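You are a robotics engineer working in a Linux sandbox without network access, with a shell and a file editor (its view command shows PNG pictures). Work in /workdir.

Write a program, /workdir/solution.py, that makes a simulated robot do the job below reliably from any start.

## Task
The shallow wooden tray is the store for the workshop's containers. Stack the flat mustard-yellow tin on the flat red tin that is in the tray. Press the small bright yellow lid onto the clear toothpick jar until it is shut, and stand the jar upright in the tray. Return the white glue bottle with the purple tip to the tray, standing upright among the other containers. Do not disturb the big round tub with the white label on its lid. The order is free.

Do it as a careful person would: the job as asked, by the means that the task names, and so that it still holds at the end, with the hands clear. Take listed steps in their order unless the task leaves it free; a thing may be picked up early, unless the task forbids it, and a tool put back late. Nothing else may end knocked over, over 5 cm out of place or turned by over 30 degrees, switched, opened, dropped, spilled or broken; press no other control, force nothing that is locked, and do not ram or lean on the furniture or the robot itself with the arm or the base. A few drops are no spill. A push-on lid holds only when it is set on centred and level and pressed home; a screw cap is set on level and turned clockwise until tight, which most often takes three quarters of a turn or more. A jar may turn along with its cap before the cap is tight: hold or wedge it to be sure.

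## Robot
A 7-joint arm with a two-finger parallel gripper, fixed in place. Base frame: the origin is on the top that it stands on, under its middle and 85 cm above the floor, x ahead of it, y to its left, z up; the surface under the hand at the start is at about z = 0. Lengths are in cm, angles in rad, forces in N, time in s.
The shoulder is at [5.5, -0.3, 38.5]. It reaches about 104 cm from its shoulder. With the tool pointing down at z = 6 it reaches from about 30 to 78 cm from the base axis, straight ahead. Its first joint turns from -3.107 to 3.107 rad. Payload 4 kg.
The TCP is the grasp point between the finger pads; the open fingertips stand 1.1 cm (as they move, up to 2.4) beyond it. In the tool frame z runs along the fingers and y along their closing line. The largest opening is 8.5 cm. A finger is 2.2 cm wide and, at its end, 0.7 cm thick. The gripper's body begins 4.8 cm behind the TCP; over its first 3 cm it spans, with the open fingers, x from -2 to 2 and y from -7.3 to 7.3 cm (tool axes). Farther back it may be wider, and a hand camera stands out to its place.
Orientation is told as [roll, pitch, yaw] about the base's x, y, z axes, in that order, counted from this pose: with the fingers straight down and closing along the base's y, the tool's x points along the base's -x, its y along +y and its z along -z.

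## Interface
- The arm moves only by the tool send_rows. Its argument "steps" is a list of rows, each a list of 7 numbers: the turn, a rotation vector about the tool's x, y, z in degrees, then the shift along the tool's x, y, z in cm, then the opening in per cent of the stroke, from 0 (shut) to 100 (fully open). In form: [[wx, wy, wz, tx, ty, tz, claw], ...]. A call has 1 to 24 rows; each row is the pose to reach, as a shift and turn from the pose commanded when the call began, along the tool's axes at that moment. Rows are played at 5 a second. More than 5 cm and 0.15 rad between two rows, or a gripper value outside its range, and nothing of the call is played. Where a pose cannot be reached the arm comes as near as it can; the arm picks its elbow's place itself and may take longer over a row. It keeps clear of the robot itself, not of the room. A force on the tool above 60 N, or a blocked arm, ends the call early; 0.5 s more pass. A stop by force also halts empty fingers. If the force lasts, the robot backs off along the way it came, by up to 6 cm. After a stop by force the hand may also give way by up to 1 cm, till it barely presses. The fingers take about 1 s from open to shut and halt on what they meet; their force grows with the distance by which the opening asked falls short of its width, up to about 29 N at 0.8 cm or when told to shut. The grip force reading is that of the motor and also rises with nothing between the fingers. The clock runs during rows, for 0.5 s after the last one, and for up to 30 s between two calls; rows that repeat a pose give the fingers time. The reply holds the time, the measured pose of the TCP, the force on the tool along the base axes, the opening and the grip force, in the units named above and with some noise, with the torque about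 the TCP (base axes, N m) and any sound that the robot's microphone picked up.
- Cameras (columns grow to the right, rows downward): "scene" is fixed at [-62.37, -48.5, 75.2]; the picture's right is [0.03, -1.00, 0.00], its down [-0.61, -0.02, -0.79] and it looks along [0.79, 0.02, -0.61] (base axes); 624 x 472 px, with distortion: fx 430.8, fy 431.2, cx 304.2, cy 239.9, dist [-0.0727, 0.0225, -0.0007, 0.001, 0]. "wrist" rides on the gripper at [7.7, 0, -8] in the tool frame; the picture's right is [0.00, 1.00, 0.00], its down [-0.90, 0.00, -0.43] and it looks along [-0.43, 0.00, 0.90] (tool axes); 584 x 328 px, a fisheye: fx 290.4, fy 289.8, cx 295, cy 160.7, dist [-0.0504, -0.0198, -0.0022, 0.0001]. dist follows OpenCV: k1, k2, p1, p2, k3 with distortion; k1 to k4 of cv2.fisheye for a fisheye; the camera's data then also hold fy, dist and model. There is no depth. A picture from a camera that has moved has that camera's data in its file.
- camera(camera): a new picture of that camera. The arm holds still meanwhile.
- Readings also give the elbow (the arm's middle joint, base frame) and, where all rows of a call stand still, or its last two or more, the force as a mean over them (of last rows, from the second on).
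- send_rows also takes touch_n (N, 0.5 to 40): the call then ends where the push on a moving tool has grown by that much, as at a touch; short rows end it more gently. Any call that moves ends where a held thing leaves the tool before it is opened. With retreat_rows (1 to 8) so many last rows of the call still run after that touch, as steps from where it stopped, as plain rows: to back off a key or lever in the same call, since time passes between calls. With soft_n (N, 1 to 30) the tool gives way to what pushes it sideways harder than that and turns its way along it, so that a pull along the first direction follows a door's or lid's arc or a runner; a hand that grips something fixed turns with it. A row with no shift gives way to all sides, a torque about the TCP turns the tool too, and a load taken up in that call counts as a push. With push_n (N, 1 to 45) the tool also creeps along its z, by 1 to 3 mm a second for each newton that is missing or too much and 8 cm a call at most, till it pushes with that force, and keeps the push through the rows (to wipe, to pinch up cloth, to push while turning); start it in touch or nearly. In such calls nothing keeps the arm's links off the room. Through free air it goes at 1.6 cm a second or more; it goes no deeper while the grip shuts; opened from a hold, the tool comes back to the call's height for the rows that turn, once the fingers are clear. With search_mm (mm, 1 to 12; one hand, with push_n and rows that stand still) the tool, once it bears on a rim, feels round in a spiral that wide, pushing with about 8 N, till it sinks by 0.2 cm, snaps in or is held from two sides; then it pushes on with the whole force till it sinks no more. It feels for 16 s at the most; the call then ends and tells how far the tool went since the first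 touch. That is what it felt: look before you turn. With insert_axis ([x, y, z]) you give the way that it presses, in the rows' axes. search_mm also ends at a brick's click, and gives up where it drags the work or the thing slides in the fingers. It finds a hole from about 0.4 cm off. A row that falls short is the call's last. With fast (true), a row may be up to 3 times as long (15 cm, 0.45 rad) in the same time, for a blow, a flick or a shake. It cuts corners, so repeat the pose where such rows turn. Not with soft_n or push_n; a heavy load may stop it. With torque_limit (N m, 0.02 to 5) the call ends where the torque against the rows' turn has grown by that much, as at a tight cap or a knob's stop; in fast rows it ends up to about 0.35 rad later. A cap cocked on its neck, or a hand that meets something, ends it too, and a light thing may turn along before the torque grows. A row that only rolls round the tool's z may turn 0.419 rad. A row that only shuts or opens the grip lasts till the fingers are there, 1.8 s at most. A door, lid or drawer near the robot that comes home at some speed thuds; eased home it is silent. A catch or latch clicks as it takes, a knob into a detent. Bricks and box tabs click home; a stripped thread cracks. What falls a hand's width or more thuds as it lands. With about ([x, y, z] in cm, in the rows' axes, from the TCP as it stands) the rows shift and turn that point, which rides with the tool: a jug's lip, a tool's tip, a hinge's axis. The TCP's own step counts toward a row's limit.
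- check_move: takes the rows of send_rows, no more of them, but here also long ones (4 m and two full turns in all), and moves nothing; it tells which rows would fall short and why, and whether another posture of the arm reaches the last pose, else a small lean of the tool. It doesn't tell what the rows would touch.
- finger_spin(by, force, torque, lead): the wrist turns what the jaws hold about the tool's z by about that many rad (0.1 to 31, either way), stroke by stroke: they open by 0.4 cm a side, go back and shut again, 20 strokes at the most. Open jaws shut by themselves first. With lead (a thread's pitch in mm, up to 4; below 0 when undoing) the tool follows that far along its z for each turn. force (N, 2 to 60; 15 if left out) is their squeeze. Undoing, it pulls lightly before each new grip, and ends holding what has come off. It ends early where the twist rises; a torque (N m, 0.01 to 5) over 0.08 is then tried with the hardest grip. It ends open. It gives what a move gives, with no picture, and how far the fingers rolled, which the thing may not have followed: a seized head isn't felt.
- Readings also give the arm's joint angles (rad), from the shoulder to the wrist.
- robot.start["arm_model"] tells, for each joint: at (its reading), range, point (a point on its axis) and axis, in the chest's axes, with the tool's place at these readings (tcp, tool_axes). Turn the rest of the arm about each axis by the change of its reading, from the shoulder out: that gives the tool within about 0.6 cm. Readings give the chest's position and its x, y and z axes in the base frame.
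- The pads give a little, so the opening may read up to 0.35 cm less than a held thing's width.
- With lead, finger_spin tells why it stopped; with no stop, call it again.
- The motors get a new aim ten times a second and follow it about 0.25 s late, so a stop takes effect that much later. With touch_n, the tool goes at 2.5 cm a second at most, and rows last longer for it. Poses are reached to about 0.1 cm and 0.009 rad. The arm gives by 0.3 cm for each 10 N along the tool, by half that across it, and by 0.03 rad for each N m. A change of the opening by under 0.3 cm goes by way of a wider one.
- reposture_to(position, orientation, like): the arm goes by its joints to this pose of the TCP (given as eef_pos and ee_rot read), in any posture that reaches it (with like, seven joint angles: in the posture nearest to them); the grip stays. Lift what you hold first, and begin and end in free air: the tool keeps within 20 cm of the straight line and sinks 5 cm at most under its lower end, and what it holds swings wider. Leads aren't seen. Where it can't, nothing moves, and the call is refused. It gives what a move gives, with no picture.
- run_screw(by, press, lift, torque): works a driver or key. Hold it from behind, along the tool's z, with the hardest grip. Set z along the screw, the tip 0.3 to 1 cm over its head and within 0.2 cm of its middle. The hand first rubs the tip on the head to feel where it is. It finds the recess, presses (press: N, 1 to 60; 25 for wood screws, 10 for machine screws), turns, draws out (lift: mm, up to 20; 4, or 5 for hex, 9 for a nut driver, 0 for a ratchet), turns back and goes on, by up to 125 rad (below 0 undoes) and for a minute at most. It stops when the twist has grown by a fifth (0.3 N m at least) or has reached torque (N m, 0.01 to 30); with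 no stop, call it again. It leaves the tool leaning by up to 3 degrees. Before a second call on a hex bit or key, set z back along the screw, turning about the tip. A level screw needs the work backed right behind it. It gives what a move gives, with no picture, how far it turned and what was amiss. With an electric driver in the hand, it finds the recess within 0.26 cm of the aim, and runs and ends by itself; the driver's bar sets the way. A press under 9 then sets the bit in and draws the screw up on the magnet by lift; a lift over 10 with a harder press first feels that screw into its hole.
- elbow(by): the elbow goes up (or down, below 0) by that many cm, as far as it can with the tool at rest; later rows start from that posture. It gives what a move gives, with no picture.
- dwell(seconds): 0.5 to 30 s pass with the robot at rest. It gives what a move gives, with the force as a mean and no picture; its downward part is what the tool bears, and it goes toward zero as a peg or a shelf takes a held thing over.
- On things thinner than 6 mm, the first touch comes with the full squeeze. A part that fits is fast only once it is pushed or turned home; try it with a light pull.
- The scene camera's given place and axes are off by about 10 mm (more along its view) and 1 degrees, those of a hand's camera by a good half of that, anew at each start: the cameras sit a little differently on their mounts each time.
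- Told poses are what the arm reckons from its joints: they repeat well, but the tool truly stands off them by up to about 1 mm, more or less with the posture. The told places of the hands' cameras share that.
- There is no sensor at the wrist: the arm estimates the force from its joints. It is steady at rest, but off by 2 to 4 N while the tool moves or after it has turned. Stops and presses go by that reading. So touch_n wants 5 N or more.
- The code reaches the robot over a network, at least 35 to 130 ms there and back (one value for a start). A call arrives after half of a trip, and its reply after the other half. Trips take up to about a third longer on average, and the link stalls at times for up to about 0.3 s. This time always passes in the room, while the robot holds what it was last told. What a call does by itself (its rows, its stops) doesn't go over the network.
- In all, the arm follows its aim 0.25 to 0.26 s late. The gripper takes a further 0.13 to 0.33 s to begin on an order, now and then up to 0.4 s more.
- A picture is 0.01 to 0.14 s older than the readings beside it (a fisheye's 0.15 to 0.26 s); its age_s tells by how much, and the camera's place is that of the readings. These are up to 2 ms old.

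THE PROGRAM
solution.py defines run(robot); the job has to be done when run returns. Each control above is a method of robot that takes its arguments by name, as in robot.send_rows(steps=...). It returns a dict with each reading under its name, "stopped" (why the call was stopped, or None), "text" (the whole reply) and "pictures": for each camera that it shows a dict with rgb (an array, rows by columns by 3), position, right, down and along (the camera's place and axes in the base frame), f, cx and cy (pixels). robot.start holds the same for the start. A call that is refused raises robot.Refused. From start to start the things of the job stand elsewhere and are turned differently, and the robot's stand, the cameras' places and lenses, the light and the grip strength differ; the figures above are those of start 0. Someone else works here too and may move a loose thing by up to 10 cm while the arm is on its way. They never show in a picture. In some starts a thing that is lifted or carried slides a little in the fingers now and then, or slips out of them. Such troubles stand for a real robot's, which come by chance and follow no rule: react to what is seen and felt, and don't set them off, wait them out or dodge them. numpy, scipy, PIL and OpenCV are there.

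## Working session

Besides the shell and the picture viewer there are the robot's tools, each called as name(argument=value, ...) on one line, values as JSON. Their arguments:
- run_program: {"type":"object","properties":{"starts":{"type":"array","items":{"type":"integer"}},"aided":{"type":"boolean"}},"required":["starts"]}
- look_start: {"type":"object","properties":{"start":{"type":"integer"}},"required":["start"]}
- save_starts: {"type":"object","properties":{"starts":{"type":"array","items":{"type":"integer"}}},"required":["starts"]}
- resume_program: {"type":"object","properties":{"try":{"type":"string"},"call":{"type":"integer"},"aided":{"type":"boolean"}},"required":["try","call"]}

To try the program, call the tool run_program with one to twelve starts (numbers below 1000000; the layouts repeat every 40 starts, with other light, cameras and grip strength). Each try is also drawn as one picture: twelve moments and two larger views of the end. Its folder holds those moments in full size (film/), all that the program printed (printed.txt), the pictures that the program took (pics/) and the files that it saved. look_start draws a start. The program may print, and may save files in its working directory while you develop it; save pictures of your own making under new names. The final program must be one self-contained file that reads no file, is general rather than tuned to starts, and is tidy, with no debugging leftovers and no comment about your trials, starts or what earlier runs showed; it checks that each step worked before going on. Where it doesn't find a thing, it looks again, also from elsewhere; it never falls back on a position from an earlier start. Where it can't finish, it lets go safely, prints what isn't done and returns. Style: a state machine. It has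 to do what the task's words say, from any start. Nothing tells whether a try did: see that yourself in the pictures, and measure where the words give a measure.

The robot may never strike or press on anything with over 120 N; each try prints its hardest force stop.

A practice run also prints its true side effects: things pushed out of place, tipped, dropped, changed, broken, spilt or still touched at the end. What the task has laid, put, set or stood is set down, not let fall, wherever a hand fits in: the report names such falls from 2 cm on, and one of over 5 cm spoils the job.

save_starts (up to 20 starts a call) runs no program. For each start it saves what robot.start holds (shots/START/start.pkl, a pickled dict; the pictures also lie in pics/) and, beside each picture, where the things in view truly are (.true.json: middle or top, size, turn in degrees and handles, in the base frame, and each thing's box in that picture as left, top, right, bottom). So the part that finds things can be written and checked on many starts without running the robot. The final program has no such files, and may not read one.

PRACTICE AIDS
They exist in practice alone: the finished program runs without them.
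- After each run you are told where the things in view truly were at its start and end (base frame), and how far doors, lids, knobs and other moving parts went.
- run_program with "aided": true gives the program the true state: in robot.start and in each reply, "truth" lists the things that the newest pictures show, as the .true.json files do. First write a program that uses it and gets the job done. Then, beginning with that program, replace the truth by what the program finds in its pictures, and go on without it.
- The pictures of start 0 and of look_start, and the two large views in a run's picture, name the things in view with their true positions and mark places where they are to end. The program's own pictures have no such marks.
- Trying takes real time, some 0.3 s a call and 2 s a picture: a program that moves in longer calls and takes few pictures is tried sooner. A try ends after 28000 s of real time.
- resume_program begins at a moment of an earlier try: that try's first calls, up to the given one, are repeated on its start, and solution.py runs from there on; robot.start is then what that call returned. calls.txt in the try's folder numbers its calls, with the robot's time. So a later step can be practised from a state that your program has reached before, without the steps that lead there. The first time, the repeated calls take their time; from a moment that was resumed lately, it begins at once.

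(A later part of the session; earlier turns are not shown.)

```bash
cd /workdir && cat src/p4_world.py src/p5_planning.py
```

```text
# ---------------------------------------------------------------------------
# What is known of the room, and how much room the hand has in it
# ---------------------------------------------------------------------------

BASE_RADIUS = 15.5
ELBOW_GAP, FOREARM_RADIUS = 13.0, 6.0
HEADROOM = 2.0   # kept over the ground
OVERPASS = 2.7   # kept over things: more than a load can sink in the fingers and still be held


def hand_boxes(opening):
    """The hand as boxes (x, y and z ranges in the tool frame); the first six make the fingers."""
    tip, gap = fingertip(opening), opening / 2
    finger = [((-1.1, 1.1), (gap, gap + 0.75), (tip - 2.0, tip)),
              ((-1.1, 1.1), (gap, gap + 1.3), (tip - 4.2, tip - 2.0)),
              ((-1.9, 1.9), (gap, gap + 3.1), (tip - 7.0, tip - 4.2))]
    return finger + [(x, (-y[1], -y[0]), z) for x, y, z in finger] + [
        ((-2.0, 2.0), (-6.6, 6.6), (-9.5, -4.8)),
        ((-5.5, 0.0), (-3.0, 3.0), (-12.0, -7.0)),
        ((0.0, 9.7), (-1.8, 1.8), (-11.5, -7.0)),
        ((0.0, 8.5), (-4.7, 4.7), (-17.0, -13.5))]


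def box_surface(box, spacing=1.2):
    lines = [np.linspace(low, high, int(np.ceil((high - low) / spacing)) + 1) for low, high in box]
    grid = np.stack(np.meshgrid(*lines, indexing="ij"), axis=-1)
    inner = np.zeros(grid.shape[:3], bool)
    inner[1:-1, 1:-1, 1:-1] = True
    return grid[~inner]


@lru_cache(maxsize=None)
def hand_points(opening):
    wrist = lathe(*[(4.6, -z) for z in (7.8, 10, 12.5, 15, 18, 22, 26, 31, 36)])[::3]
    return np.vstack([wrist] + [box_surface(box) for box in hand_boxes(opening)])


def placed(poses, local):
    return np.array([pose.to_base(local) for pose in poses])


@dataclass
class World:
    things: dict = field(default_factory=dict)
    unsure: set = field(default_factory=set)   # kinds that may no longer be where they are noted
    walls: list = field(default_factory=list)  # (outward normal, offset)
    worktop: np.ndarray = field(default_factory=lambda: np.zeros((0, 3)))  # places well inside its edges
    litter: np.ndarray = field(default_factory=lambda: np.zeros((0, 3)))   # places where nothing should be stood

    def note(self, thing):
        self.things[thing.kind] = thing
        self.unsure.discard(thing.kind)

    def knows(self, kind):
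        return kind in self.things and kind not in self.unsure

    def without(self, kinds):
        return replace(self, things={kind: thing for kind, thing in self.things.items() if kind not in kinds})

    def in_front(self, view, kind, place):
        """Shapes of the other things that may hide this place from the view."""
        return [thing.hull for thing in self.things.values() if thing.kind not in (kind, TRAY, *self.unsure)
                and np.linalg.norm(thing.along(thing.kind.bulk[0][1]) - view.origin) < np.linalg.norm(place - view.origin) - 2]

    def off_worktop(self, places):
        """How far each place is from the part of the worktop where a falling thing is safe."""
        return cdist(places[:, :2], self.worktop[:, :2]).min(1, initial=99.0)

    def wall_gap(self, point):
        return min((offset - point @ normal for normal, offset in self.walls), default=99.0)

    def margin(self, pose):
        """How far the pose lies inside what the arm can reach with its elbow and forearm clear."""
        wrist, elbow = arm_joints(pose)
        elbows = [elbow, swung_elbow(pose)]
        margins = [reach_margin(pose)] + [self.wall_gap(elbow) - ELBOW_GAP for elbow in elbows]
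        if wrist[2] < 25:
            margins.append(self.room(np.linspace(wrist, elbows, 7)[1:4].reshape(-1, 3)) - FOREARM_RADIUS)
        return min(margins)

    def inside_tray(self, points):
        """How far points lie inside the tray's inner walls (below 0: outside them)."""
        over = np.abs(self.things[TRAY].to_local(points)[..., :2]) - TRAY_SIZE[:2] / 2
        outside = np.linalg.norm(np.maximum(over, 0), axis=-1) + np.minimum(over.max(-1), 0)
        return -outside - TRAY_WALL

    def ground(self, points):
        return TRAY_FLOOR * (self.inside_tray(points) > 0) if TRAY in self.things else 0.0 * points[..., 2]

    def prisms(self, points, skip):
        """For each obstacle: the points' level distance from it, and its top."""
        xy = points[..., :2]
        yield np.linalg.norm(xy, axis=-1) - BASE_RADIUS, 45.0
        for normal, offset in self.walls:
            yield offset - xy @ normal[:2], 200.0
        for kind, thing in self.things.items():
            if kind is TRAY:
                yield np.abs(self.inside_tray(points) + TRAY_WALL / 2) - TRAY_WALL / 2, TRAY_SIZE[2]
            elif kind not in skip:
                yield from thing.prisms(xy)

    def room(self, points, skip=()):
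        return least_gap(points, self.prisms(points, skip))

    def lift_needed(self, points, skip):
        """For each set of points along a way: how far it must rise to pass over what is beside it."""
        lifts = []
        for gap, top in self.prisms(points, skip):
            at_ends = gap[[0, -1]].min() - 0.1
            beside = 1.8 if top < 6 else min(1.8, max(at_ends, 1.0) if top < 40 else at_ends)
            lifts.append(np.where(gap < beside, top + OVERPASS - points[..., 2], -99.0).max(-1))
        return np.max(lifts, axis=0)

    def floor_gap(self, spots, kind):
        """Level distance between a thing standing at each spot and its neighbours."""
        return np.min([gap for gap, _ in self.prisms(spots, (kind,))], axis=0) - kind.radius

    def tray_spot(self, kind, later):
        """The roomiest place in the tray that also leaves room for the kinds that come later."""
        x, y = np.meshgrid(*[np.arange(-side / 2, side / 2, 0.4) for side in TRAY_SIZE[:2]])
        spots = self.things[TRAY].to_base(np.c_[x.ravel(), y.ravel(), np.full(x.size, TRAY_FLOOR)])
        spots = spots[self.inside_tray(spots) > 2]

        def gaps(of):
            to_litter = cdist(spots, self.litter).min(1, initial=99.0) - of.radius
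            return np.minimum(self.floor_gap(spots, of), np.maximum(to_litter + 0.4, 0.2))

        score = gaps(kind)
        for other in later:
            shared = np.minimum(gaps(other), cdist(spots, spots) - kind.radius - other.radius).max(1)
            score = np.minimum(score, shared) + 0.1 * score
        best = np.argmax(score)
        return spots[best] if gaps(kind)[best] > 0 else None

    def free_spots(self, thing, count=6):
        """Places on the worktop with room all round, handy for the arm and not far from the thing."""
        places = self.worktop[self.inside_tray(self.worktop) < 0]
        gap = np.minimum(self.floor_gap(places, thing.kind), cdist(places, self.litter).min(1, initial=99.0))
        radius = np.linalg.norm(places[:, :2] - SHOULDER[:2], axis=1)
        cost = (np.linalg.norm(places - thing.middle, axis=1) + 6 * np.maximum(9 - gap, 0)
                + 6 * np.maximum(np.abs(radius - 55) - 14, 0))
        spots = []
        for i in np.argsort(cost):
            if len(spots) < count and gap[i] > 3 and all(apart(places[i], spot) > 7 for spot in spots):
                spots.append(places[i])
        return spots

    def spot_under(self, thing):
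        """The place right under a carried thing, in a list that is empty unless it can stand there."""
        spot = at_height(thing.foot, self.ground(thing.foot))[None]
        free = self.floor_gap(spot, thing.kind)[0] > 0.3 and cdist(spot, self.litter).min(initial=99.0) > thing.kind.radius
        return list(spot) if free and self.off_worktop(spot)[0] < 3 else []


def least_gap(points, prisms):
    """The least distance from each set of points to upright prisms (below 0: inside one)."""
    gaps = []
    for gap, top in prisms:
        over = points[..., 2] - top
        gaps.append((np.hypot(np.maximum(gap, 0), np.maximum(over, 0)) + np.minimum(np.maximum(gap, over), 0)).min(-1))
    return np.min(gaps, axis=0)


def gap_to(thing, points):
    """The least distance from the points to a thing in any attitude."""
    local = thing.to_local(points)
    local[:, 2] = np.maximum(local[:, 2], thing.kind.bulk[0][1] - local[:, 2])
    return least_gap(local, Thing(thing.kind, 0 * UP).prisms(local[:, :2]))


def plan_view(views, points):
    """Each view's brightness at a grid of points; NaN where it doesn't show them."""
    layers = []
    for view in views:
        pixels = view.project(points.reshape(-1, 3))
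        layer = view.sample(view.rgb.mean(2), pixels.reshape(*points.shape[:2], 2))
        layer[~view.shows(pixels).reshape(layer.shape)] = np.nan
        layers.append(layer)
    return np.array(layers)


def map_worktop(world, views):
    """Note the extent of the dark worktop round the tray, and the bright wall behind it."""
    x, y = np.meshgrid(*2 * [np.arange(-60.0, 60.5)])
    grid, distance = world.things[TRAY].foot + np.stack([x, y, 0 * x], axis=-1), np.hypot(x, y)
    layers = plan_view(views, grid)
    layers /= np.nanpercentile(layers[:, distance < 30], 25, axis=1)[:, None, None]
    light = np.fmin.reduce(layers)
    seen = np.isfinite(light) & (distance < 55)

    steps = []
    for angle in np.radians(np.arange(0, 360, 1.5)):
        band = np.round(x[seen] * np.cos(angle) + y[seen] * np.sin(angle)).astype(int) + 60
        profile = np.bincount(band, light[seen], 121) / (np.bincount(band, minlength=121) + 10)
        rise = np.convolve(profile, [1] * 4 + [-1] * 4, "same")[77:110] / 4
        steps.append((rise.max(), angle, 16.5 + np.argmax(rise)))
    rise, angle, offset = max(steps)
    if rise > 1.0:
        world.walls = [(level(angle), offset + level(angle) @ world.things[TRAY].foot - 1.0)]

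    regions, _ = ndimage.label((np.nan_to_num(light, nan=9.0) < 1.5) | (world.inside_tray(grid) > -4))
    inland = ndimage.distance_transform_edt(np.pad(ndimage.binary_fill_holes(regions == regions[60, 60]), 1))[1:-1, 1:-1]
    world.worktop = grid[(inland > 7) & (x % 2 == 0) & (y % 2 == 0)]


def map_litter(world, views):
    """Note small dark bits that lie on the tray's floor, so that nothing is stood on them."""
    x, y = np.meshgrid(*[np.arange(-side / 2, side / 2, 0.1) for side in TRAY_SIZE[:2]])
    grid = world.things[TRAY].to_base(np.stack([x, y, TRAY_FLOOR + 0.2 + 0 * x], axis=-1))
    shade = [layer / cv2.morphologyEx(np.nan_to_num(layer) + 1e-3, cv2.MORPH_CLOSE, np.ones((13, 13)))
             for layer in plan_view(views, grid)]
    dark = (np.ma.median(np.ma.masked_invalid(shade), axis=0).filled(1.0) < 0.89) & (world.inside_tray(grid) > 0)
    regions, _ = ndimage.label(ndimage.binary_dilation(dark, iterations=3))
    small = [i + 1 for i, box in enumerate(ndimage.find_objects(regions))
             if max(side.stop - side.start for side in box) < 26 and np.sum(dark[box]) > 12]
    world.litter = grid[dark & np.isin(regions, small)]


# ---------------------------------------------------------------------------
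# Planning: grips, places to look from, and routes
# ---------------------------------------------------------------------------

ROLLS = np.radians(np.arange(-150, 151, 10))
LEANS = sorted(np.arange(-9, 17) / 10, key=lambda lean: abs(lean - 0.01))
CAMERA_PLACE, CAMERA_SLANT = np.array([7.7, 0.0, -8.0]), 0.445
CRUISE_HEIGHT = 23.0
QUARTER = np.pi / 2


class Setback(Exception):
    """A step did not go as planned; the text says what was seen or felt."""


def jaw_opening(width, play=2.2):
    """The opening with which the fingers pass a thing of this width."""
    return min(width + play, FULL_OPEN)


def in_tool(thing, pose):
    return Thing(thing.kind, pose.to_tool(thing.foot), pose.axes.T @ thing.axes)


def in_base(held, pose):
    return Thing(held.kind, pose.to_base(held.foot), pose.axes @ held.axes)


def resting_pose(held, spot, heading, tilt):
    """The tool pose at which the held thing rests on the spot: upright, on its side or upside down."""
    lean = np.arctan2(held.axis[0], -held.axis[2])
    pose = Pose(spot, heading, lean - np.copysign(tilt, lean))
    thing = in_base(held, pose)
    return pose.shifted(spot - (at_height(thing.middle, thing.points[:, 2].min()) if tilt else thing.foot))


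def roomiest(world, poses, openings, rise, skip, roll):
    """The pose with the best mix of room, spare reach (also 'rise' higher) and little turning; and its cost."""
    reach = np.array([min(world.margin(pose), world.margin(pose.shifted(rise * UP))) for pose in poses])
    poses, reach = [pose for pose, margin in zip(poses, reach) if margin > 0], reach[reach > 0]
    if not poses:
        return None, np.inf
    room = np.minimum(*[world.room(placed(poses, hand_points(opening)), skip) for opening in openings])
    awkward = np.array([0.05 * (abs(pose.roll - roll) + abs(pose.roll)) + pose.skew for pose in poses])
    cost = (np.interp(room, [0.15, 0.7, 1.5, 4.0], [3.0, 0.8, 0.3, 0.0]) + np.interp(reach, [0, 1.5], [0.2, 0.0])
            + awkward + np.where(room < 0.15, np.inf, 0.0))
    return (poses[np.argmin(cost)], cost.min()) if np.isfinite(cost.min()) else (None, np.inf)


def grip_pose(world, thing, handle, heading, lean):
    """The pose that has the handle between the pads and the hand off the ground, or None."""
    pose = Pose(thing.along(handle.height), heading, lean)
    pose = pose.shifted((handle.bite - fingertip(handle.width)) * pose.axes[:, 2])
    rise = max(0.25 - hand_height(world, pose, handle.width), 0.0)
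    return pose.shifted(rise * UP) if rise < 0.6 else None


def hand_height(world, pose, opening):
    """How far the hand's lowest point is over the ground."""
    return pose.to_base(hand_points(opening))[:, 2].min() - world.ground(pose.p)


def hover_rise(thing, pose, opening):
    """How far above a grip pose the fingers are clear of the thing's top."""
    return max(thing.points[:, 2].max() + 1.5 - pose.to_base(hand_points(opening))[:, 2].min(), 2.0)


@dataclass(frozen=True)
class Move:
    """Take a thing by this handle, and put it on the spot with this tilt. home: that is where it belongs."""
    kind: Kind
    handle: Handle
    opening: float
    spot: np.ndarray
    tilt: float
    home: bool
    grip: Pose = None


def plan_placing(world, move, held, roll):
    """The best tool pose for putting the held thing on its spot, and its cost."""
    poses = [resting_pose(held, move.spot, azimuth(move.spot) + r, move.tilt) for r in ROLLS if not move.tilt or abs(r) < 0.9]
    short = max(0.2 - hand_height(world, poses[0], move.handle.width), 0.0)
    if short > (0.05 if move.home else 1.2) or gap_to(held, hand_points(move.opening)) < 0.2:
        return None, np.inf
    poses = [pose.shifted(short * UP) for pose in poses]
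    rise = hover_rise(in_base(held, poses[0]), poses[0], move.opening)
    skip = (LID, JAR) if move.home and move.kind is LID else (move.kind,)
    pose, cost = roomiest(world, poses, (move.handle.width, move.opening), rise, skip, roll)
    return pose, cost + short + 0.3 * abs(poses[0].lean)


def handles(thing):
    """Where the thing can be gripped, each with a cost: a lying thing is best held near its middle."""
    if thing.tilt < 0.6 or not thing.kind.waists:
        return [(thing.kind.handle, 0.0)]
    width = round(np.ptp(thing.shape(thing.kind.parts[-1]) @ level(bearing(thing.axis) + np.pi / 2)), 1)
    return [(Handle(height, width, 1.2), 0.12 * abs(height - thing.kind.waists[0])) for height in thing.kind.waists]


def plan_move(world, thing, spots, roll, home=False, tilt=0.0):
    """The best way to put the thing on one of these spots, or None."""
    if np.sin(thing.tilt) < 0.2:
        fans = [azimuth(thing.middle) + ROLLS]
    else:
        fans = [bearing(thing.axis) + side + np.array([0.0]) for side in (0, np.pi)]
    best, best_cost = None, np.inf
    for (play, play_cost), (handle, handle_cost), lean, headings in product(((2.2, 0.0), (1.2, 1.5)), handles(thing), LEANS, fans):
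        least = play_cost + handle_cost + 0.7 * abs(lean)
        if least >= best_cost:
            continue
        opening = jaw_opening(handle.width, play)
        poses = [pose for pose in (grip_pose(world, thing, handle, heading, lean) for heading in headings) if pose]
        rise = poses and hover_rise(thing, poses[0], opening)
        grip, grip_cost = roomiest(world, poses, (handle.width, opening), rise, (thing.kind,), roll)
        for order, spot in enumerate(spots):
            move, cost = Move(thing.kind, handle, opening, spot, tilt, home, grip), least + grip_cost + 0.1 * order
            if cost < best_cost:
                cost += plan_carrying(world, move, in_tool(thing, grip), grip.shifted(HEADROOM * UP), grip.roll, best_cost - cost)[1]
            if cost < best_cost:
                best, best_cost = move, cost
    return best


def plan_righting(world, thing, roll):
    """A move that stands the thing on a free spot or brings it a quarter turn nearer to that; else one that allows such a move."""
    spots = [spot for spot in world.free_spots(thing) if not thing.upright or apart(spot, thing.foot) > 4]
    quarters = round(thing.tilt / QUARTER)
    better = max(quarters - 1, 0) * QUARTER
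    move = plan_move(world, thing, spots, roll, tilt=better)
    for spot in spots:
        first = quarters and not move and plan_move(world, thing, [spot], roll, tilt=quarters * QUARTER)
        if first:
            held = in_tool(thing, first.grip)
            laid = in_base(held, plan_placing(world, first, held, first.grip.roll)[0])
            move = plan_move(world, laid, spots, 0.0, tilt=better) and first
    return move


def view_pose(target, distance, heading, lean, aside=0.12):
    """The tool pose from which the wrist camera sees target, 'aside' rad above the picture's middle."""
    sight = np.array([-np.sin(CAMERA_SLANT - aside), 0.0, np.cos(CAMERA_SLANT - aside)])
    return Pose(target - tool_axes(heading, lean) @ (CAMERA_PLACE + distance * sight), heading, lean)


def plan_view_pose(world, target, distance, heading, opening, subject=None):
    """A free pose with a clear sight of target, as near to the wished distance and heading as can be."""
    lowest = 2.5 if subject is None or world.knows(subject) else subject.height + 2.0
    choices = sorted(((abs(spin) + 1.5 * abs(lean) + 0.1 * extra, spin, lean, extra)
                      for spin in np.radians(np.arange(-180, 180, 20)) for lean in LEANS[:20] for extra in (0, 5, 11)))
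    for sight_needed, (_, spin, lean, extra) in product((1.5, -np.inf), choices):
        pose = view_pose(target, distance + extra, heading + spin, lean)
        if world.margin(pose) > 0.5 and pose.skew < 0.35:
            points = pose.to_base(hand_points(opening))
            sight = np.linspace(target, pose.to_base(CAMERA_PLACE), 12)[2:]
            if points[:, 2].min() > lowest and world.room(points) > 2.0 and world.room(sight, (subject,)) > sight_needed:
                return pose
    raise Setback("there is no free place to look from")


def plan_preview(world, target, final, held, width):
    """A pose near the final one, turned alike, from which target is seen past the held thing; or None."""
    for distance in np.arange(12.0, 26.0):
        pose = view_pose(target, distance, final.heading, final.lean, aside=0.25)
        points = pose.to_base(np.vstack([hand_points(width), held.points]))
        if pose.p[2] > final.p[2] + 1.2 and world.margin(pose) > 0 and world.room(points, (held.kind,)) > 1.2:
            return pose
    return None


def overhead(world, final, held, width):
    """The pose over the final one at which the load is still above its neighbours."""
    points = placed([final], np.vstack([hand_points(width), held.points]))
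    return final.shifted(max(world.lift_needed(points, (held.kind,))[0], HEADROOM) * UP)


def course(start, roll, goal, bulge, step, staged):
    """Evenly spaced poses from start to goal, in a line that bows out by bulge. staged: roll with the hand upright."""
    shift = goal.p - start.p
    stages = np.array([(roll, start.lean)] + ([(roll, 0), (goal.roll, 0)] if staged else []) + [(goal.roll, goal.lean)])
    run = np.append(0, np.cumsum(np.linalg.norm(np.diff(stages, axis=0), axis=1) + 1e-6))
    length = np.linalg.norm(shift[:2]) + 1.2 * np.linalg.norm(bulge)
    share = np.linspace(0, 1, int(max(length / step, run[-1] / 0.08)) + 2)
    places = start.p + np.outer(share, shift) + np.outer(np.sin(np.pi / 2 * np.minimum(1, 3 * np.minimum(share, 1 - share))), bulge)
    rolls, leans = (np.interp(share * run[-1], run, values) for values in stages.T)
    return [Pose(p, azimuth(p) + r, lean) for p, r, lean in zip(places, rolls, leans)]


def raised(world, poses, shape, step, cruise, skip):
    """The poses at heights that clear everything: at cruise height, or as low as can be without one."""
    points, z = placed(poses, shape), np.array([pose.p[2] for pose in poses])
    need = z + np.maximum(world.lift_needed(points, skip), HEADROOM - points[..., 2].min(-1))
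    need = ndimage.maximum_filter1d(need, 3, mode="nearest")
    need[[0, -1]] = np.maximum(need, z)[[0, -1]]
    slope = step * np.abs(np.subtract.outer(np.arange(len(z)), np.arange(len(z))))
    if cruise is not None:
        need = np.max([need, z, np.minimum(cruise, np.minimum(z[0] + 1.2 * slope[0], z[-1] + 1.2 * slope[-1]))], axis=0)
    return [replace(pose, p=at_height(pose.p, height)) for pose, height in zip(poses, np.max(need - slope, axis=1))]


def drop_risk(world, held, poses):
    """How much harm a slip could do along the way: it grows with the height, and near the worktop's edge."""
    points = placed(poses, held.points)
    return np.sum(1 + 1.2 * np.maximum(points[..., 2].min(1) - HEADROOM, 0) + 0.7 * world.off_worktop(points.mean(1)))


def plan_route(world, start, roll, goal, opening, held=None):
    """Poses from start to goal: well above everything with an empty hand, low and round things with a load; or None."""
    shape = np.vstack([hand_points(opening)] + ([held.points] if held else []))
    step, skip = (1.5, (held.kind,)) if held else (3.0, ())
    least_reach = min(world.margin(start), 0.0) - 0.3
    aside = level(bearing(goal.p - start.p) + np.pi / 2)
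    bows = [size * aside for size in ((0, 5, -5, 9, -9, 13, -13, 20, -20) if apart(start.p, goal.p) > 12 else (0,))]
    detours = [size * level(angle) for size in (6, 14) for angle in np.arange(8) * np.pi / 4]
    skewed = np.sin(min(max(abs(roll), abs(goal.roll)), np.pi / 2)) * max(abs(start.lean), abs(goal.lean)) > 0.25
    stagings = (False,) if held and in_base(held, start).tilt < 0.6 else (skewed, not skewed)

    for bulges, cruise, staged in product((bows, detours), (None,) if held else (CRUISE_HEIGHT, 0.0), stagings):
        routes = (raised(world, course(start, roll, goal, bulge, step, staged), shape, step, cruise, skip) for bulge in bulges)
        routes = (poses for poses in routes if min(world.margin(pose) for pose in poses[1:]) > least_reach)
        best = min(routes, key=lambda poses: drop_risk(world, held, poses), default=None) if held else next(routes, None)
        if best:
            corners = [start] + best + [goal]
            return [pose for a, b in zip(corners, corners[1:]) for pose in straight(a, b, 1.5 * step)]
    return None


def plan_carrying(world, move, held, start, roll, most_cost=np.inf):
    """As plan_placing, but None unless there is a route from start as well."""
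    final, cost = plan_placing(world, move, held, roll)
    width = move.handle.width
    if cost < most_cost and plan_route(world, start, roll, overhead(world, final, held, width), width, held):
        return final, cost
    return None, np.inf
```

```bash
cd /workdir && cat src/p6_arm.py && sed -n 1,260p src/p7_job.py
```

```text
# ---------------------------------------------------------------------------
# The arm, its fingers and its cameras
# ---------------------------------------------------------------------------

SCATTER = 0.035  # how far a move ends from its aim, along each axis


class Arm:
    def __init__(self, robot, world):
        self.robot, self.world = robot, world
        self.reading = robot.start
        self.aim, self.aim_axes = tool_of(robot.start)  # the pose last commanded; rows count from it
        self.doubt = 0.0                                # variance of self.aim
        self.claw = 100.0
        self.mount = np.zeros(6)
        self.sounds = ""

    @property
    def pose(self):
        return pose_of(self.reading)

    @property
    def roll(self):
        """The pose's roll, on the side to which the wrist is wound."""
        joints = self.reading["joint angles"]
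        roll, wound = self.pose.roll, joints[4] + joints[6]
        return roll + 2 * np.pi * np.sign(wound) * (abs(roll - wound) > np.pi)

    @property
    def twisted(self):
        """Whether the forearm has wound round farther than the hand's lean calls for."""
        joints = np.abs(self.reading["joint angles"])
        return joints[4] > 1.5 + 2 * self.pose.skew or max(joints[2], joints[4], joints[6]) > 2.95

    @property
    def width(self):
        return float(np.clip(round(self.reading["gripper_width"], 1), 0.0, FULL_OPEN))

    def send(self, rows, **options):
        try:
            self.reading = self.robot.send_rows(steps=[[*map(float, row), self.claw] for row in rows], **options)
        except self.robot.Refused as refusal:
            raise Setback(f"a move was refused: {refusal}")
        self.sounds += str(self.reading.get("heard") or "")
        if np.any(rows) or self.reading["stopped"]:
            self.track(np.asarray(rows[-1]))
        return self.reading["stopped"]

    def track(self, row):
        """Reckon the commanded pose from the last row and from the pose reached, which scatters round it."""
        aim, aim_axes = self.aim + self.aim_axes @ row[3:], self.aim_axes @ turn(np.radians(row[:3]))
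        p, axes = tool_of(self.reading)
        off, twist = p - aim, turn_of(axes @ aim_axes.T)
        lost = self.reading["stopped"] or np.linalg.norm(off) > 0.3 or np.linalg.norm(twist) > 0.02
        self.doubt += 1.0 if lost else 1e-4 + (0.003 * np.linalg.norm(row[3:])) ** 2
        gain = self.doubt / (self.doubt + SCATTER ** 2)
        self.aim, self.aim_axes = aim + gain * off, turn(gain * twist) @ aim_axes
        self.doubt = 1.0 if lost else self.doubt * (1 - gain)

    def follow(self, poses, touch=None):
        """Go through the poses. With touch (N), stop at such a push and return True."""
        goal = poses[-1]
        poses = [pose for a, b in zip([self.pose, *poses], poses) for pose in straight(a, b, 4.0)]
        poses += [] if touch else [goal, goal]
        tight = any(pose.skew > 0.15 or self.world.wall_gap(swung_elbow(pose)) < ELBOW_GAP + 9 for pose in poses)
        size = 12 if tight and not touch else 24
        for first in range(0, len(poses), size):
            batch = poses[first:first + size]
            if not touch:
                self.raise_elbow()
            stopped = self.send(self.rows(batch), **({"touch_n": touch} if touch else {}))
            if stopped and touch and "left the tool" not in stopped:
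                return True
            if stopped:
                raise Setback(stopped)
            if np.linalg.norm(self.pose.p - batch[-1].p) > 3.0:
                raise Setback("the arm fell short of a pose")
        return False

    def raise_elbow(self):
        """The elbow wanders sideways as the hand turns; bring it back up, away from the wall."""
        top, elbow = arm_joints(self.pose)[1], np.array(self.reading["elbow"])
        near_wall = self.world.wall_gap(elbow) < min(ELBOW_GAP + 2, self.world.wall_gap(top) - 4)
        if (near_wall or apart(top, elbow) > 13.0) and top[2] > elbow[2] + 0.3:
            self.shift_posture(self.robot.elbow, by=float(top[2] - elbow[2] + 0.5))

    def untwist(self, pose):
        """Go to this pose, which is in free air, in the arm's plain posture."""
        orientation = Rotation.from_matrix(pose.axes @ FINGERS_DOWN).as_euler("xyz")
        self.shift_posture(self.robot.reposture_to, position=pose.p.tolist(), orientation=orientation.tolist(),
                           like=[float(azimuth(pose.p)), 0.4, 0.0, 1.6, 0.0, 1.1, float(pose.roll)])

    def shift_posture(self, control, **arguments):
        try:
            self.reading = control(**arguments)
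        except self.robot.Refused as refusal:
            raise Setback(f"a change of posture was refused: {refusal}")
        (self.aim, self.aim_axes), self.doubt = tool_of(self.reading), 1.0
        if self.reading["stopped"]:
            raise Setback(self.reading["stopped"])

    def rows(self, poses):
        return [[*np.degrees(turn_of(self.aim_axes.T @ pose.axes)), *(pose.p - self.aim) @ self.aim_axes] for pose in poses]

    def slide(self, goal, step=2.0, touch=None):
        return self.follow(straight(self.pose, goal, step), touch)

    def feel_in(self):
        """Bear lightly on a rim and feel round in a spiral till the held thing sinks in."""
        self.send(np.zeros((3, 6)), push_n=6.0, search_mm=4.0, insert_axis=[*map(float, -UP @ self.aim_axes)])
        self.aim, self.doubt = self.pose.p, 1.0

    def rise(self, height):
        """Go up by this much, drawing in or out a little where the reach asks for it."""
        start = self.pose
        goals = [start.shifted(height * UP + out * level(azimuth(start.p))) for out in (0, -0.5, 0.5, -1, 1, -2, 2, -4, 4)]
        self.slide(next((goal for goal in goals if reach_margin(goal) > -0.2), goals[0]), step=1.5)

    def grip(self, opening):
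        self.claw = 100.0 * opening / FULL_OPEN
        self.send(np.zeros((3, 6)))

    @property
    def holding(self):
        """Whether something keeps the fingers from shutting as far as they are told."""
        return self.width > self.claw * FULL_OPEN / 100.0 + 0.4

    def wait(self, seconds):
        self.reading = self.robot.dwell(seconds=seconds)

    def look(self):
        return self.wrist_view(self.robot.camera(camera="wrist")["pictures"]["wrist"])

    def look_from_afar(self):
        return View(self.robot.camera(camera="scene")["pictures"]["scene"], np.zeros(6))

    def wrist_view(self, picture):
        p, axes = tool_of(self.reading)
        fingers = [p + np.array(list(product(*box))) @ axes.T for box in hand_boxes(self.width)[:6]]
        return View(picture, self.mount).past(fingers)


# ---------------------------------------------------------------------------
# The job, as a state machine
# ---------------------------------------------------------------------------

class State(Enum):
    SURVEY = auto()    # find the tray and the things, and calibrate the wrist camera
    CHOOSE = auto()    # pick the next move
    APPROACH = auto()  # look closely, and bring the open fingers round the thing
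    GRASP = auto()     # shut the fingers, see how the thing sits in them, and lift it
    CARRY = auto()     # take it to just over its place, watching it on the way
    SET_DOWN = auto()  # lower it till it touches, and let go
    PRESS = auto()     # press the lid home
    INSPECT = auto()   # see where and how the thing now stands
    RECOVER = auto()   # after a setback: free the hand safely
    REVIEW = auto()    # look over the tray and all that is near it
    LEAVE = auto()     # take the hand away
    DONE = auto()


STEPS = {TIN: "the mustard tin is not stacked on the red tin",
         LID: "the lid is not shut on the jar",
         SHUT_JAR: "the shut jar does not stand in the tray",
         BOTTLE: "the glue bottle does not stand in the tray"}
BASES = {TIN: RED_TIN, LID: JAR}
MOST_TRIES, MOST_SURVEYS, MOST_SETBACKS = 14, 6, 40
GOOD_MATCH = 0.6
SQUEEZE = 1.2  # shutting this far past a thing's width gives the full grip
TOUCH = 6.0
PRESS_FORCES = (15.0, 22.0, 28.0)


class Job:
    def __init__(self, robot):
        self.world = World()
        self.arm = Arm(robot, self.world)
        self.things = self.world.things
        self.order = list(STEPS)
        self.tries = Counter()
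        self.surveyed = False
        self.shaken = False    # something has fallen or been bumped since the last review
        self.reviewed = False  # nothing has been handled since the last review
        self.fallen = set()    # kinds that slipped and have not been set down since
        self.subject = None    # the kind of thing being worked on
        self.move = None
        self.held = None       # the thing in the fingers, in the tool frame
        self.held_seen = None  # the same, as the wrist camera makes it out from so close
        self.slid = 0.0        # how far it has slid since it was gripped
        self.final = None      # the tool pose at which the held thing rests on its place

    def run(self):
        state = State.SURVEY
        while state is not State.DONE:
            try:
                state = getattr(self, state.name.lower())()
            except Setback as setback:
                print(f"{state.name.lower()}: {setback}")
                self.tries[Setback] += 1
                state = (State.DONE if state is State.LEAVE else
                         State.RECOVER if self.tries[Setback] < MOST_SETBACKS else State.LEAVE)
        for kind in self.pending():
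            print(f"Not done: {STEPS[kind]}.")

    # -- What is done, and what belongs where --------------------------------

    def pending(self):
        return [kind for kind in self.order if not self.is_done(kind)]

    def is_done(self, kind):
        if kind is LID:
            return SHUT_JAR in self.things
        if not self.world.knows(kind) or kind in self.fallen or (self.held and self.held.kind is kind):
            return False
        thing = self.things[kind]
        if kind is TIN:
            top = self.destination(TIN, self.world)
            return thing.upright and top is not None and np.linalg.norm(thing.foot - top) < 0.8
        return thing.upright and self.world.inside_tray(thing.foot) > 1.8 and abs(thing.foot[2] - TRAY_FLOOR) < 0.3

    def covered(self, kind):
        """Whether the thing that goes on top of this one hides it, wholly or in part."""
        return any(base is kind and top in self.things and apart(self.things[top].middle, self.things[kind].foot) < 1.8 * kind.radius
                   for top, base in BASES.items())

    def destination(self, kind, world):
        """Where the thing's foot belongs, or None."""
        if kind in BASES:
            base = world.things.get(BASES[kind])
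            return base.along(base.kind.height) if base and base.upright else None
        return world.tray_spot(kind, [other for other in (SHUT_JAR, BOTTLE) if other is not kind and not self.is_done(other)])

    def plan_for(self, thing, world):
        """A move straight to the thing's place if that can be, else one that makes it handier; or None."""
        spot = self.destination(thing.kind, world)
        if spot is None:
            return None
        handy = thing.upright and not (thing.kind is LID and thing.foot[2] > 0.2)
        move = handy and plan_move(world, thing, [spot], self.arm.roll, home=True)
        return move or plan_righting(world, thing, self.arm.roll)

    def plan_clearing(self, thing):
        """A move that takes a neighbour out of the thing's way, if that would help; or None."""
        world = self.world
        others = [other for other in sorted(self.things.values(), key=lambda other: apart(other.middle, thing.middle))
                  if other is not thing and other.kind in STEPS and world.knows(other.kind) and other.upright
                  and (apart(other.middle, thing.middle) < 16 or world.inside_tray(other.foot) > 0)]
        if others and self.plan_for(thing, world.without([other.kind for other in others])):
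            return next(filter(None, (plan_righting(world, other, self.arm.roll) for other in others)), None)
        return None

    # -- Moving and looking --------------------------------------------------

    def route_to(self, goal):
        route = plan_route(self.world, self.arm.pose, self.arm.roll, goal, self.arm.width, self.held)
        if route is None:
            raise Setback("there is no clear route")
        return route

    def travel(self, goal):
        arm = self.arm
        if arm.twisted and self.surveyed and not self.held:
            arm.rise(max(30.0 - arm.pose.p[2], 0.5))
            hub = at_height(self.things[TRAY].foot, 36.0)
            arm.untwist(Pose(hub, azimuth(hub)))
        arm.follow(self.route_to(goal))
        if np.linalg.norm(arm.pose.p - goal.p) > 0.4:
            arm.slide(goal)

    def look_at(self, target, distance, heading, subject=None):
        self.travel(plan_view_pose(self.world, target, distance, heading, self.arm.width, subject))
        return self.arm.look()

    def supports(self, kind):
        """The heights on which a thing may stand, each with a test of whether it is over that support."""
        world = self.world
        yield TRAY_FLOOR, lambda thing: world.inside_tray(thing.foot) > 0
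        if kind not in (TUB, RED_TIN):
            yield 0.0, lambda thing: world.inside_tray(thing.foot) < -TRAY_WALL
        base = self.things.get(BASES.get(kind))
        if base:
            yield base.along(base.kind.height)[2], lambda thing: apart(thing.foot, base.foot) < base.kind.radius

    def recognise(self, kind, views, near=None):
        """The thing as these views show it, or None. With near, it may lie anyhow about that place."""
        known = self.things.get(kind)
        place = known.mark if near is None and known else near
        if place is not None:
            views = [view.past(self.world.in_front(view, kind, place)) for view in views]
        matches = [refit(known, sliding(known), views)] if self.world.knows(kind) else []
        if best_of(matches)[1] < 0.8:
            matches += [find_standing(kind, views, height, over) for height, over in self.supports(kind)]
        if best_of(matches)[1] < 0.75 and near is not None and kind in STEPS:
            thing, match = find_fallen(kind, views, near)
            matches += [(self.settled(thing), match - 0.1)] if thing else []
        thing, match = best_of(matches)
        return thing if match > GOOD_MATCH else None

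    def settled(self, thing):
        """The thing brought to rest on its support, and level where a picture cannot tell its small tilt."""
        if thing.tilt < (0.8 if thing.kind is LID else 0.12):
            thing = thing.stood(thing.middle - thing.kind.height / 2 * UP)
        elif thing.tilt > 2.75:
            thing = Thing(thing.kind, thing.middle + thing.kind.height / 2 * UP, FINGERS_DOWN)
        gaps = [thing.points[:, 2].min() - height for height, over in self.supports(thing.kind) if over(thing)]
        return replace(thing, foot=thing.foot - next((gap for gap in gaps if abs(gap) < 0.8), 0.0) * UP)

    def notice_changes(self, view):
        """Follow loose things that this view shows to stand elsewhere than they did; returns whether any do."""
        changed = False
        for kind, thing in list(self.things.items()):
            if kind.handle and kind is not self.subject and thing.upright and view.shows(view.project(thing.mark), 15)[0]:
                seen = self.recognise(kind, [view])
                if seen and 0.6 + 0.03 * np.linalg.norm(thing.mark - view.origin) < apart(seen.foot, thing.foot) < 14:
                    print(f"The {kind.name} stands {apart(seen.foot, thing.foot):.0f} cm from where it was.")
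                    self.world.note(seen)
                    changed = True
        return changed

    def examine(self, kind, place):
        """Look closely from two or three sides for the thing near this place, and note it if it is there."""
        roll = np.clip(self.arm.roll, -1.2, 1.2)
        views = [self.look_at(place, 24, azimuth(place) + roll, kind)]
        for turned in (1.1, 2.4):
            views.append(self.look_at(place, 20, azimuth(place) + roll - np.copysign(turned, roll), kind))
            thing = self.recognise(kind, views, place)
            if thing:
                self.world.note(thing)
                self.notice_changes(views[0])
                return True
        return False

    def search(self, kind):
        """Look for the thing from high over its last place and over the worktop, and examine what may be it."""
        self.world.unsure.add(kind)
        tray, known = self.things[TRAY], self.things.get(kind)
        places = [tray.to_base([u, v, 0]) for u, v in ((0, 0), (0, 26), (0, -26), (12, 0), (-12, 0))]
        examined = []
        for place in ([at_height(known.middle, 0)] if known else []) + places:
            view = self.look_at(place, 42, self.arm.pose.heading)
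            for spot in self.sightings(kind, view):
                if all(apart(spot, other) > 4 for other in examined):
                    examined.append(spot)
                    if self.examine(kind, spot):
                        return True
        return False

    def sightings(self, kind, view):
        """Places where the view shows something of the thing's colour."""
        thing, match = best_of(find_standing(kind, [view], height, over) for height, over in self.supports(kind))
        spots = [thing.mark] if match > 0.4 else []
        if kind in STEPS:
            spots += [place for part in kind.clues for _, place in list(glimpses(view, part))[:2]]
        return [spot for spot in spots if self.world.off_worktop(spot[None])[0] < 25]

    def watch_load(self, view):
        """Follow the held thing if the view shows it to have slid in the fingers; returns whether it has."""
        arm, view = self.arm, view.whole()
        before = in_base(self.held_seen, arm.pose)
        if not arm.holding:
            raise Setback(f"the {before.kind.name} has left the fingers")
        thing, match = refit(before, np.c_[arm.pose.axes.T[::2], np.zeros((2, 3))], [view], 0.4)
        if match > 0.42 and np.linalg.norm(thing.foot - before.foot) < 0.3:
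            return False
        thing, match = find_slid(before, self.move.handle, arm.pose, view)
        if match < 0.4 and self.move.home:
            raise Setback(f"the {before.kind.name} is not seen in the fingers as it was")
        if match < 0.4:
            return False
        seen, held = in_tool(thing, arm.pose), self.held
        shift = np.linalg.norm(seen.middle - self.held_seen.middle)
        print(f"The {held.kind.name} has slid by {shift:.1f} cm in the fingers.")
        self.held = Thing(held.kind, held.foot + seen.foot - self.held_seen.foot, seen.axes @ self.held_seen.axes.T @ held.axes)
        self.held_seen, self.slid = seen, self.slid + max(shift, 0.2)
        return True

    def let_go(self, thing):
        self.world.note(thing)
        self.held = None
        self.arm.grip(self.move.opening)
        self.arm.rise(hover_rise(thing, self.arm.pose, self.move.opening))

    # -- States --------------------------------------------------------------

    def survey(self):
        arm, world = self.arm, self.world
        self.tries[State.SURVEY] += 1
        tray, match = best_of(find_standing(TRAY, [view]) for view in (arm.look_from_afar(), arm.look()))
        if match < 0.25:
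            arm.slide(replace(arm.pose.shifted(3 * UP), heading=arm.pose.heading - 0.8 * np.sign(arm.roll)))
            raise Setback("the tray is not in sight")

        side = np.sign(arm.roll)
        centre = tray.along(TRAY.height)
        self.travel(Pose(at_height(centre, max(arm.pose.p[2], 30.0)), azimuth(centre) + np.clip(arm.roll, -2.6, 2.6)))
        views = [self.look_at(centre, 42, azimuth(centre) + side * roll) for roll in (1.5, 0.0, -1.5)]
        tray, _ = find_standing(TRAY, views, allowed=lambda thing: apart(thing.foot, centre) < 12)
        if tray is None:
            raise Setback("the tray is not seen from above")
        (tray,), _ = fit([tray], [TURNING], views, (2.0, 1.0, 0.5, 0.25), arm.mount)
```

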